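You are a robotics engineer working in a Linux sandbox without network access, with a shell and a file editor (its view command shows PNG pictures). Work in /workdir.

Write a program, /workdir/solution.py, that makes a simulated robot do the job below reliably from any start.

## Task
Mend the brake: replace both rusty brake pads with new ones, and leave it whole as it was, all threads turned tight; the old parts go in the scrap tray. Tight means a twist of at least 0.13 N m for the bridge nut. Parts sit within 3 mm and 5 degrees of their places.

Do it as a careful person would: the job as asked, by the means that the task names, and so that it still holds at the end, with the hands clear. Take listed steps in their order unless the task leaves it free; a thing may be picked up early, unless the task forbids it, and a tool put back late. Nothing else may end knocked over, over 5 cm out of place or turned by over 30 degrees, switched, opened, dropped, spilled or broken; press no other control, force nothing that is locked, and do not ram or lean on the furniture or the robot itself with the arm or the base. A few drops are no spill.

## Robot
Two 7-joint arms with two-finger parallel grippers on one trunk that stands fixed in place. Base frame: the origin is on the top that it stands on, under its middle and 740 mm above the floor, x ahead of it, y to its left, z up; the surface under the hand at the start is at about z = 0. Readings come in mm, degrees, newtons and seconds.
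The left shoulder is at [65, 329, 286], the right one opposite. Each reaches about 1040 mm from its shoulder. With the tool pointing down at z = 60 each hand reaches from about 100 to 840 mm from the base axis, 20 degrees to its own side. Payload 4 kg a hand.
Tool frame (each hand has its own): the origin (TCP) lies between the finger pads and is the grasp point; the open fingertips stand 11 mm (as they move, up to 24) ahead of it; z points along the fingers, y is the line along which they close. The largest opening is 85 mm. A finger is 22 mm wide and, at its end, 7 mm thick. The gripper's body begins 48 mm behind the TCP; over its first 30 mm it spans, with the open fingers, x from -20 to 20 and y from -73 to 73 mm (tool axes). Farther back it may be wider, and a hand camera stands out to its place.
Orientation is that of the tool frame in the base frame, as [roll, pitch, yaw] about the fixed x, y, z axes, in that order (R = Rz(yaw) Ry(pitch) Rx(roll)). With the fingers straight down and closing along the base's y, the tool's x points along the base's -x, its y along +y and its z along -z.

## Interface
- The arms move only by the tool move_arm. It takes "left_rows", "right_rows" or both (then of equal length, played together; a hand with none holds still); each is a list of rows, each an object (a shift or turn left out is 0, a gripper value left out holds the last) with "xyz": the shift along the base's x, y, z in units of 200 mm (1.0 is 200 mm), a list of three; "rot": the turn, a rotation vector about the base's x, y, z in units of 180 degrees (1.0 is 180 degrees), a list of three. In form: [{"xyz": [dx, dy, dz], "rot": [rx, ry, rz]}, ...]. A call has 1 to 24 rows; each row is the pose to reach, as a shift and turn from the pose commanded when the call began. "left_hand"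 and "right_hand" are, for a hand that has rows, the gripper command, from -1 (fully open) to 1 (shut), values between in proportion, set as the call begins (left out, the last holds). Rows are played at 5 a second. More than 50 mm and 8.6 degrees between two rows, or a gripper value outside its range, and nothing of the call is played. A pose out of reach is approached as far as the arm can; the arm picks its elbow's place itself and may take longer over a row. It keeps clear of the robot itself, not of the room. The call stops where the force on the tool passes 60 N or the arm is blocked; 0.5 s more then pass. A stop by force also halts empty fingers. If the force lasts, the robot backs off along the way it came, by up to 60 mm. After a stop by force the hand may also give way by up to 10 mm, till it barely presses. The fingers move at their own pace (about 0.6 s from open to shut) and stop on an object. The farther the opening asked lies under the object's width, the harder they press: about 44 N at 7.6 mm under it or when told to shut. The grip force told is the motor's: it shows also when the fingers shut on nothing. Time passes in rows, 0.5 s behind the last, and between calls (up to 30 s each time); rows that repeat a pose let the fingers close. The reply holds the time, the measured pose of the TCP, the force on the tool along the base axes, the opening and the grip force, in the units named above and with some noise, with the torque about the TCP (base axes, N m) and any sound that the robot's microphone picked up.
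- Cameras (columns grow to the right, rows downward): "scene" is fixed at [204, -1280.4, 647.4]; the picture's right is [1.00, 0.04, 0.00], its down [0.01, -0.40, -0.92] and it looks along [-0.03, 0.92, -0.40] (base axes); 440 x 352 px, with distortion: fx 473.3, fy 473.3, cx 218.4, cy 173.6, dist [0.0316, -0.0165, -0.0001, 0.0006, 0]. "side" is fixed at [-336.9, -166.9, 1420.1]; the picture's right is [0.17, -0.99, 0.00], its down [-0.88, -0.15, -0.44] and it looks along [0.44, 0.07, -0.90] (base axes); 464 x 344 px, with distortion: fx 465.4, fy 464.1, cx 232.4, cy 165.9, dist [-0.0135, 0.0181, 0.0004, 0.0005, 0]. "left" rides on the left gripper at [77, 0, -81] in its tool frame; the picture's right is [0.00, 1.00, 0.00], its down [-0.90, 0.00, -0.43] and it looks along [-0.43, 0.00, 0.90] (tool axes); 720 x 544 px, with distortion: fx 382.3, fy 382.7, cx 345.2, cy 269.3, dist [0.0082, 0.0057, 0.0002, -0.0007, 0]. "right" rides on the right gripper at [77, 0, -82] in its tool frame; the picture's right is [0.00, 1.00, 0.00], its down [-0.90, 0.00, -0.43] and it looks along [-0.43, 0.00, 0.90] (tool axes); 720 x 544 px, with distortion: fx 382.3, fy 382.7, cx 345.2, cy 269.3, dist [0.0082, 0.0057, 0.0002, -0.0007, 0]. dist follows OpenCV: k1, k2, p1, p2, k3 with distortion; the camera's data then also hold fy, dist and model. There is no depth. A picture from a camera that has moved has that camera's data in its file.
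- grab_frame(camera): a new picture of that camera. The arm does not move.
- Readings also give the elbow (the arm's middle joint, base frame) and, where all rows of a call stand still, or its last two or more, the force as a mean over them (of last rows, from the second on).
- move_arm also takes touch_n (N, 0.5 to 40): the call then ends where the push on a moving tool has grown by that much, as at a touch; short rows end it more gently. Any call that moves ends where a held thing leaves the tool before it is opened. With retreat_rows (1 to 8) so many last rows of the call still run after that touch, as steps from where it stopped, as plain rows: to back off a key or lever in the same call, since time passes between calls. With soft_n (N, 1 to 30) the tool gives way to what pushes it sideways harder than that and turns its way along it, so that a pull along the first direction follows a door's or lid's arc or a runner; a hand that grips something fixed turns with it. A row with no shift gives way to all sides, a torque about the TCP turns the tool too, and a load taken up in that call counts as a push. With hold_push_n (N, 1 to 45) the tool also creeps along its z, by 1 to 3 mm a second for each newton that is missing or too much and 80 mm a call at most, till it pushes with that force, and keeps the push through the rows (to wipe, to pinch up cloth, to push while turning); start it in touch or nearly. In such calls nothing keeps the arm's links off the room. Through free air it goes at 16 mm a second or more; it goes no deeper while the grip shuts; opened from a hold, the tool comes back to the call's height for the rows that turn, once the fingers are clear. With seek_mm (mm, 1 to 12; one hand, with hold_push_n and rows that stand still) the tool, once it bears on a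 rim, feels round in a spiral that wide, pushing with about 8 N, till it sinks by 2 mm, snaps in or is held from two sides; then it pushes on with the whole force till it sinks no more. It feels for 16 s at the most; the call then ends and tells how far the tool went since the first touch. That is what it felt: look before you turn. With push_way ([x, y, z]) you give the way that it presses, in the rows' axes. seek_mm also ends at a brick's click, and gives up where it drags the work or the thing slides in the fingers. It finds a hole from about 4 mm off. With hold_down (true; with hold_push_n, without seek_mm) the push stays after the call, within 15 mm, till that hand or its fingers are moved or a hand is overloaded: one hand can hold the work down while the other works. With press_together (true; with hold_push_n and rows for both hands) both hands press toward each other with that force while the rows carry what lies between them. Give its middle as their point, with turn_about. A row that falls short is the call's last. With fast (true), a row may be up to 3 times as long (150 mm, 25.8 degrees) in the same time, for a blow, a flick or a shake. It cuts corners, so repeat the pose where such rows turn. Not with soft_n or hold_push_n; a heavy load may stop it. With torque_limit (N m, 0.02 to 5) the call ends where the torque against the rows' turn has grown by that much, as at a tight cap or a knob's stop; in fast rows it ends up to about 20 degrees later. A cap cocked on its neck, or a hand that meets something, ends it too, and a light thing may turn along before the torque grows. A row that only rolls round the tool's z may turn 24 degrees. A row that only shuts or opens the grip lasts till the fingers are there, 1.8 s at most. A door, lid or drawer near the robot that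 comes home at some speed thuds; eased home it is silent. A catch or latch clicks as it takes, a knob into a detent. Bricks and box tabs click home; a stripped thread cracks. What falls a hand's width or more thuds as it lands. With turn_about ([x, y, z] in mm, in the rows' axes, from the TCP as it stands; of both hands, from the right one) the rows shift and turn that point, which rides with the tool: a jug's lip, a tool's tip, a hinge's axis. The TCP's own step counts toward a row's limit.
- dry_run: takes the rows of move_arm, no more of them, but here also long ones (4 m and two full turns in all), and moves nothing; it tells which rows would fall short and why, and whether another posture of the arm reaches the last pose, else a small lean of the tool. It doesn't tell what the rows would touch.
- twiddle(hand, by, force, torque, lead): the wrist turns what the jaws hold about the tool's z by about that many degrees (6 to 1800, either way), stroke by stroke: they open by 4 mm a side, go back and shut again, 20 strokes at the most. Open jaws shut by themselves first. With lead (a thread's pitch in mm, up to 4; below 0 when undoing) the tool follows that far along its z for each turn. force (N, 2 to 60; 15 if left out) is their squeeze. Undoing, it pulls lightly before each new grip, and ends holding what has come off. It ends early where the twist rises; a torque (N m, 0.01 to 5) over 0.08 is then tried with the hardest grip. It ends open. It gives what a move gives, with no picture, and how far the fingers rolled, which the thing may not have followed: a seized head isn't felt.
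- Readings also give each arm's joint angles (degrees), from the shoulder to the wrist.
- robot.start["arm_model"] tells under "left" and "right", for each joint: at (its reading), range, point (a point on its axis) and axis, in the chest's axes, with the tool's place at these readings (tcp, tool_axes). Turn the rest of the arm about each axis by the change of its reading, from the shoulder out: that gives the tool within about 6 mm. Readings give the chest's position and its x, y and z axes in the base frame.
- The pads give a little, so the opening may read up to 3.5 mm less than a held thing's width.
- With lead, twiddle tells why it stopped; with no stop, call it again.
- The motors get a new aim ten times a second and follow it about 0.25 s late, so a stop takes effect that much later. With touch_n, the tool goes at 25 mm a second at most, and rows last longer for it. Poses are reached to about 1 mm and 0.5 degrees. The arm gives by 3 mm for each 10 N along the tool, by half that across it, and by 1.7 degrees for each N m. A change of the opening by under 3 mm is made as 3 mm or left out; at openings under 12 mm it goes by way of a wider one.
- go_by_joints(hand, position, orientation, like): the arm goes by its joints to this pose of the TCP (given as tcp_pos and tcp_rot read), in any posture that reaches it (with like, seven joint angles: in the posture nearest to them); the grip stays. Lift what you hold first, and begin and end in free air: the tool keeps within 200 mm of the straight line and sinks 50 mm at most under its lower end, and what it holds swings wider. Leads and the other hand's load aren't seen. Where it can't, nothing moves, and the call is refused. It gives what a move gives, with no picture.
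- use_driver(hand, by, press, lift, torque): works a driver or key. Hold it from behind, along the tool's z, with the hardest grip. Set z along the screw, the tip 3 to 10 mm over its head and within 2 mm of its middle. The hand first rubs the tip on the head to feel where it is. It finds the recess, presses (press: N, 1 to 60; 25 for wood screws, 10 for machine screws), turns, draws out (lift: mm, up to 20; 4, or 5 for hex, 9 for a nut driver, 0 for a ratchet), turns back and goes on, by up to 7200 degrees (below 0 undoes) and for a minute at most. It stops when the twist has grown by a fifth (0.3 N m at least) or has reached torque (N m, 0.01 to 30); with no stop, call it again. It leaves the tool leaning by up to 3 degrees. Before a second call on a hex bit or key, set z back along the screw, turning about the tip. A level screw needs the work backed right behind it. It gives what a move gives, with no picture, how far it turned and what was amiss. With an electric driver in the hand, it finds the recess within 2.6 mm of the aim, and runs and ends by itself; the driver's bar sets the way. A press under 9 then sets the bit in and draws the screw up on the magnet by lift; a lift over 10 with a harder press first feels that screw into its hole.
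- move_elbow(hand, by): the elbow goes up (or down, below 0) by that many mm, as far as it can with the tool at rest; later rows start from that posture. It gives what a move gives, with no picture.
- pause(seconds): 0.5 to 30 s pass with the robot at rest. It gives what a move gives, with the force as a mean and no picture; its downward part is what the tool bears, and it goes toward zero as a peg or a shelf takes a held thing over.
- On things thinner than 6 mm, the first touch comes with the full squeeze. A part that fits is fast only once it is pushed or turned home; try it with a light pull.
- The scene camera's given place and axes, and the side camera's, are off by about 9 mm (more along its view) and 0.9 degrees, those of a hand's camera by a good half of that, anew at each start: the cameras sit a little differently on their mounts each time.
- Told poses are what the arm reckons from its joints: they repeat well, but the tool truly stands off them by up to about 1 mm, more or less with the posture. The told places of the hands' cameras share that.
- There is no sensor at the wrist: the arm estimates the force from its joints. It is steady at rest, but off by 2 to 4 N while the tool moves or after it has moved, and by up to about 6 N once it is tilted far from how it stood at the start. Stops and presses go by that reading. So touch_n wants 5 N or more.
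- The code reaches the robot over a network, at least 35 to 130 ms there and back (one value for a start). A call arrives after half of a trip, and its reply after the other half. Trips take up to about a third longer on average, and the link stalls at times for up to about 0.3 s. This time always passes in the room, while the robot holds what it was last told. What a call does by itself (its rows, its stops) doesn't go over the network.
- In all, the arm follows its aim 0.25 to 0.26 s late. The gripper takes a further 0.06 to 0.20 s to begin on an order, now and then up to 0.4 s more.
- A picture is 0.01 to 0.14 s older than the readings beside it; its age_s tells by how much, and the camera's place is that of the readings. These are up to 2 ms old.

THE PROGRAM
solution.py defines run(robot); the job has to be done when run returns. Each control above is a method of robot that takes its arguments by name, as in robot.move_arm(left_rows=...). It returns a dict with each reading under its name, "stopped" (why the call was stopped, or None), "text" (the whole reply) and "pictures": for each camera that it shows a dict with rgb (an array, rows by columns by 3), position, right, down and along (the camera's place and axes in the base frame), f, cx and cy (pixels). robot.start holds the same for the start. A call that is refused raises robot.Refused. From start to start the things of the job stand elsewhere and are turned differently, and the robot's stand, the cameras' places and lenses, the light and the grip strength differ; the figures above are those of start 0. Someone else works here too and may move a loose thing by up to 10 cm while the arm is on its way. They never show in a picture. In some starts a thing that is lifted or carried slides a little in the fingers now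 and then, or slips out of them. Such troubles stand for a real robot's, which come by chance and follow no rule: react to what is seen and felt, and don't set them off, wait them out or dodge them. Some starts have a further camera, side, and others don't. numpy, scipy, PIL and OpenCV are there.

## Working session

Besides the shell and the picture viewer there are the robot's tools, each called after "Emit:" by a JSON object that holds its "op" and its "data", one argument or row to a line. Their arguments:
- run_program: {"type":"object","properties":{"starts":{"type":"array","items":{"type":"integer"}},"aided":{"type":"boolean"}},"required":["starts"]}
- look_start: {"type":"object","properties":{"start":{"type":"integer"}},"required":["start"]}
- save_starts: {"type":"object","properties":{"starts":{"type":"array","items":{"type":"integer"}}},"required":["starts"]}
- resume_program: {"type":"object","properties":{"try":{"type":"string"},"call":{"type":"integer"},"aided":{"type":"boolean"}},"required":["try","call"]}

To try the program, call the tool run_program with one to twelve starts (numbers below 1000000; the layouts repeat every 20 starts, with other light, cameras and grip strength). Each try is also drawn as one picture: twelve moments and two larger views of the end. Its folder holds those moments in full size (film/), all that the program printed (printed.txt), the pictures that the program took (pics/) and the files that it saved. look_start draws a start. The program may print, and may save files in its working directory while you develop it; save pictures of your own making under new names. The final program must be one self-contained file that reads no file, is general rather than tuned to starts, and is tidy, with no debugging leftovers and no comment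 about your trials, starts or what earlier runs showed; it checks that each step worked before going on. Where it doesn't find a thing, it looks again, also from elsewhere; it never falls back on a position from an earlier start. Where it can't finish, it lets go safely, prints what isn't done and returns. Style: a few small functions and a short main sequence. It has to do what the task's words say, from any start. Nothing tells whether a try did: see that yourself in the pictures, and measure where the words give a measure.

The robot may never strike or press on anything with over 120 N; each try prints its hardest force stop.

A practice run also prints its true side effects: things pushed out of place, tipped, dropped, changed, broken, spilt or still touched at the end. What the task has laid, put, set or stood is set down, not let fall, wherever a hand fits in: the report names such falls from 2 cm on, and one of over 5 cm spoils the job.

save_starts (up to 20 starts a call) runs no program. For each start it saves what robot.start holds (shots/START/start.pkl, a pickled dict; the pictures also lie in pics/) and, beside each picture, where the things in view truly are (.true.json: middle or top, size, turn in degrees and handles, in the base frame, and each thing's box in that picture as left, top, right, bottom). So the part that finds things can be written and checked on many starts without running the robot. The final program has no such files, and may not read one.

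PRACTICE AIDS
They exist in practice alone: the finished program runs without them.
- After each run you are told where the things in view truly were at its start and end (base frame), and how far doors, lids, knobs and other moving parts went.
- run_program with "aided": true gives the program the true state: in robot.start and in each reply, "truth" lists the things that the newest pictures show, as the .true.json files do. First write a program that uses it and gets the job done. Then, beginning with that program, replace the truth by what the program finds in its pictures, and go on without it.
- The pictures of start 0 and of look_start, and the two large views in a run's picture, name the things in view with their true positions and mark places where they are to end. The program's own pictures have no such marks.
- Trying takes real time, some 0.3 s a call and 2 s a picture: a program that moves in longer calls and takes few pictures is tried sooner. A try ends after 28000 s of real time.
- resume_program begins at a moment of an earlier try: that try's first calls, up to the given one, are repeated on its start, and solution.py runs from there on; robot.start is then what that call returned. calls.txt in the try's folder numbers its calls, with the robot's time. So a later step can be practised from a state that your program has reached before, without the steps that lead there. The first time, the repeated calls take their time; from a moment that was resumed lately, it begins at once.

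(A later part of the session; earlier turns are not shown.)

```bash
cd /workdir && for s in 1 2 3 5 7 8 9 10; do echo "s$s: $(grep -E '^(undo|do|limit|open|shut|twiddle)' runs/009_start$s/printed.txt | head -18 | awk '{printf "%s:%s/%s ", substr($1,1,2),$2,$3}')"; done; grep -E "pull|turn |hold|more|open:|in nut|lifted|down|in new|in clip|in bridge" runs/008_start4/printed.txt | sed -e 's/ q\[.*\]//; s/ r\[[^]]*\]//' | cut -c1-120 | head -70
```

```text
s1: un:1.5/-0.08 un:3.0/-0.03 un:4.5/0.06 un:6.0/-0.01 un:36.2/0.03 do:26.0/-0.02 li:-7.1/-0.27 do:-8.0/0.25 do:-10.0/0.26 do:-12.1/0.37 do:-14.0/0.41 do:-15.9/0.32 do:-18.0/0.48 do:-19.7/0.45 do:-21.7/0.43 op:-22.8/-0.04 sh:-22.4/0.18 un:-20.9/0.23 
s2: un:1.2/0.06 un:2.6/-0.02 un:4.4/0.15 un:5.9/-0.01 un:35.6/-0.07 do:26.1/-0.01 li:-0.6/-0.12 do:-2.3/0.09 do:-4.3/0.26 do:-6.0/0.18 do:-8.0/0.29 do:-10.0/0.36 do:-12.0/0.54 do:-13.9/0.35 do:-15.6/0.45 op:-16.6/-0.01 sh:-16.5/0.09 un:-15.2/-0.2 
s3: un:1.4/-0.06 un:2.9/-0.1 un:4.4/-0.09 un:5.7/-0.05 un:36.0/0.01 do:26.5/0.05 li:-5.5/-0.07 do:-6.6/0.27 do:-8.7/0.32 do:-10.6/0.2 do:-12.7/0.4 do:-14.5/0.43 do:-16.3/0.52 do:-18.4/0.54 do:-20.3/0.53 op:-21.4/0.05 sh:-21.1/0.2 un:-19.7/0.13 
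s5: un:1.5/0.1 un:3.1/0.24 un:4.5/0.22 un:6.0/0.17 un:36.1/0.07 do:26.1/0.14 li:-1.9/-0.07 do:-3.4/0.24 do:-5.4/0.38 do:-7.1/0.18 do:-9.2/0.46 do:-10.9/0.47 do:-13.0/0.43 do:-14.9/0.51 do:-16.8/0.62 op:-17.7/0.15 sh:-17.5/0.25 un:-16.3/0.07 
s7: un:1.1/-0.03 un:2.7/-0.08 un:4.2/-0.15 un:5.7/0.05 un:35.7/0.05 do:25.8/-0.07 li:-1.3/0.25 do:-3.1/0.25 do:-5.1/0.31 do:-6.9/0.33 do:-8.7/0.37 do:-10.7/0.3 do:-12.6/0.45 do:-14.5/0.35 do:-16.3/0.53 op:-17.4/-0.04 sh:-17.2/0.1 un:-15.9/-0.04 
s8: un:1.6/-0.21 un:2.8/-0.25 un:4.7/-0.14 un:6.2/-0.27 un:36.2/-0.19 do:26.1/-0.09 li:-4.5/-0.1 do:-5.8/0.24 do:-7.5/-0.01 do:-9.6/0.07 do:-11.4/0.46 do:-13.4/0.27 do:-15.3/0.38 do:-17.1/0.29 do:-19.1/0.37 op:-20.2/-0.01 sh:-19.9/0.12 un:-18.5/-0.23 
s9: un:0.9/-0.18 un:2.8/-0.13 un:4.3/0.0 un:5.7/0.06 un:35.7/-0.13 do:26.0/-0.01 li:-2.2/-0.11 do:-3.9/0.2 do:-5.6/0.13 do:-7.5/0.05 do:-9.6/0.09 do:-11.4/0.36 do:-13.5/0.37 do:-15.4/0.39 do:-17.2/0.5 op:-18.3/0.02 sh:-18.0/0.22 un:-16.4/0.06 
s10: un:1.3/-0.04 un:2.9/0.02 un:4.6/-0.14 un:5.9/-0.04 un:36.1/0.03 do:26.0/0.07 li:-2.3/-0.04 do:-3.3/0.3 do:-5.4/0.3 do:-7.1/0.33 do:-9.4/0.42 do:-11.0/0.39 do:-12.9/0.38 do:-14.8/0.35 do:-17.0/0.42 op:-17.5/-0.01 sh:-17.4/0.06 un:-16.3/-0.01 
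114 l pull 2160: p[284.3 -73.4 202.5] F[-1.7 -2.1 -6.2] Tz 0.01 w19.6 
126 l pull 2430: p[284.6 -72.9 206.6] F[ 0.   1.2 -0.7] Tz -0.04 w16.8 
134 l down nut: p[389.2  35.4  28.2] F[ 0.3 -0.2  0.2] Tz 0.01 w16.8 STOP
231 l pull 2160: p[ 351.2 -138.4  202.6] F[ 0.9  1.4 -7.6] Tz 0.06 w19.6 
244 l pull 2430: p[ 350.8 -138.7  206.7] F[ 0.6 -1.1  0.3] Tz -0.05 w16.8 
252 l down nut: p[439.3  86.4  27.2] F[ 1.9 -0.1  1.1] Tz 0.14 w16.8 STOP
264 l lifted: p[299.2 -86.6 222.6] F[ 1.1 -0.4 -1.4] Tz -0.13 w22.0 
269 l down bridge: p[300.  153.2  26.2] F[-1.   0.6  1.4] Tz 0.01 w22.0 STOP
279 l lifted: p[265.9 -54.  219.3] F[0.7 0.1 0.3] Tz -0.03 w20.0 
285 l down clip: p[316.3 236.   25.8] F[1.6 0.9 0.2] Tz 0.04 w20.0 STOP
316 r lifted: p[ 306.  -116.1  237.6] F[ 1.1 -0.1 -4.2] Tz -0.2 w4.8 
326 r down old: p[148.1  49.7  75.3] F[ 1.  -0.4 -0.4] Tz 0.22 w4.8 STOP
340 r lifted: p[329.4 -94.4 238.2] F[ 2.1  1.1 -4.1] Tz -0.09 w4.8 
350 r down old: p[177.1  78.6  75.9] F[ 2.   0.4 -0.6] Tz 0.15 w4.8 STOP
368 r lifted: p[ 377.7 -343.8  118.9] F[ 1.  -0.6 -2.8] Tz -0.1 w4.8 
376 r in new want 182.0: p[ 305.8 -116.5  181.3] F[ 2.3  0.3 -1. ] Tz 0.06 w4.8 STOP
388 r lifted: p[ 429.4 -323.7  119.4] F[ 1.2  0.1 -3.1] Tz -0.19 w4.8 
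401 r in new want 182.0: p[329.4 -94.2 182.3] F[ 2.2 -0.9 -1.6] Tz 0.14 w4.8 STOP
422 l lifted: p[316.8 235.6  65. ] F[ 0.6 -0.1 -0.3] Tz 0.03 w20.0 
430 l in clip want 179.3: p[265.4 -54.  177.6] F[0.  1.1 4.7] Tz 0.15 w20.0 
443 l lifted: p[299.9 152.2  65.9] F[-0.9 -0.6 -1.4] Tz 0.06 w22.0 
450 l in bridge want 182.0: p[299.1 -86.8 181.4] F[ 0.9 -1.4  3.8] Tz 0.05 w22.0 
465 l lifted: p[389.5  35.3  68.2] F[ 0.5 -0.9 -0.4] Tz 0.07 w16.8 
472 l in nut want 203.5: p[284.2 -72.7 203.1] F[0.6 0.  1.7] Tz 0.03 w16.8 STOP
477 l turn 270: p[284.5 -72.3 202.1] F[-0.2  0.8  3.1] Tz 0.06 w16.8 
487 l turn 540: p[284.  -72.5 199.9] F[-2.   2.   1.1] Tz 0.06 w19.6 
489 l pull: p[284.  -72.5 199.9] F[-0.1  0.7 -7.5] Tz 0.05 w19.6 
500 l turn 810: p[284.1 -72.1 199.5] F[-1.2  1.9  0.1] Tz -0.01 w16.8 
510 l turn 1081: p[284.9 -72.5 198.6] F[0.9 1.7 1. ] Tz 0.07 w19.6 
520 l turn 1351: p[284.7 -72.4 197.6] F[0.8 0.4 0.4] Tz 0.06 w16.8 
531 l turn 1622: p[285.  -72.4 197.1] F[1.8 1.6 1.7] Tz 0.07 w19.6 
542 l turn 1892: p[284.6 -72.2 196.1] F[-1.9  1.3 -0.4] Tz 0.03 w16.8 
552 l turn 2163: p[284.6 -72.  194.7] F[-3.8  1.9  0.2] Tz 0.32 w19.6 
559 l turn 2171: p[284.8 -71.9 194.7] F[ 0.1  0.5 -0.3] Tz -0.32 w17.2 STOP
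561 l hold: p[284.8 -72.  194.7] F[-0.4  0.6  0.9] Tz -0.1 w17.2 
562 l more: p[284.8 -71.9 194.7] F[ 0.3 -0.2  0. ] Tz 0.09 w16.8 
563 l more: p[284.8 -71.9 194.7] F[-0.5 -0.5  1.2] Tz 0.31 w17.2 
564 l more: p[284.9 -71.9 194.7] F[-0.4 -0.2  1.4] Tz 0.52 w17.2 
565 l open: p[284.8 -71.9 194.6] F[ 0.4 -0.2 -0.1] Tz 0.08 w26.0 
581 l lifted: p[438.8  85.3  67.7] F[ 0.7  0.7 -0.1] Tz 0.06 w16.8 
588 l in nut want 203.5: p[ 350.7 -138.8  203.2] F[ 0.6  0.5 -0.2] Tz 0.07 w16.8 STOP
593 l turn 270: p[ 350.9 -138.5  202.2] F[1.1 3.  1.6] Tz 0.17 w16.8 
605 l turn 540: p[ 350.9 -138.4  199.9] F[ 2.8  2.4 -0.9] Tz 0.02 w19.6 
606 l pull: p[ 350.9 -138.4  199.9] F[ 2.3  0.9 -8.9] Tz -0.01 w19.6 
618 l turn 811: p[ 350.9 -138.4  199. ] F[1.4 2.3 0.6] Tz 0.06 w16.8 
630 l turn 1081: p[ 351.  -138.5  197.9] F[1.3 1.4 0.9] Tz 0.06 w19.6 
641 l turn 1351: p[ 350.9 -138.5  196.9] F[2.3 1.6 0.3] Tz 0.07 w16.8 
652 l turn 1621: p[ 350.9 -138.5  196. ] F[0.9 1.1 1.1] Tz 0.03 w19.6 
664 l turn 1891: p[ 351.  -138.5  194.8] F[ 2.5  2.7 -0.9] Tz 0.2 w16.8 
674 l turn 2161: p[ 350.7 -138.5  194.5] F[ 1.2 -0.5 -0.6] Tz 0.08 w19.6 
682 l turn 2173: p[ 350.7 -139.   194.3] F[2.2 0.  0.3] Tz -0.26 w17.2 STOP
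684 l hold: p[ 350.7 -139.1  194.3] F[ 0.5 -0.8  1.5] Tz -0.1 w17.2 
685 l more: p[ 350.7 -139.   194.3] F[0.3 0.4 0.1] Tz 0.2 w17.2 
686 l more: p[ 350.8 -138.9  194.3] F[1.  0.6 0.2] Tz 0.31 w16.8 
687 l more: p[ 350.8 -138.9  194.3] F[0.6 0.  0.9] Tz 0.34 w17.2 
688 l open: p[ 350.8 -138.9  194.2] F[0.5 0.9 0. ] Tz 0.05 w26.0 
```

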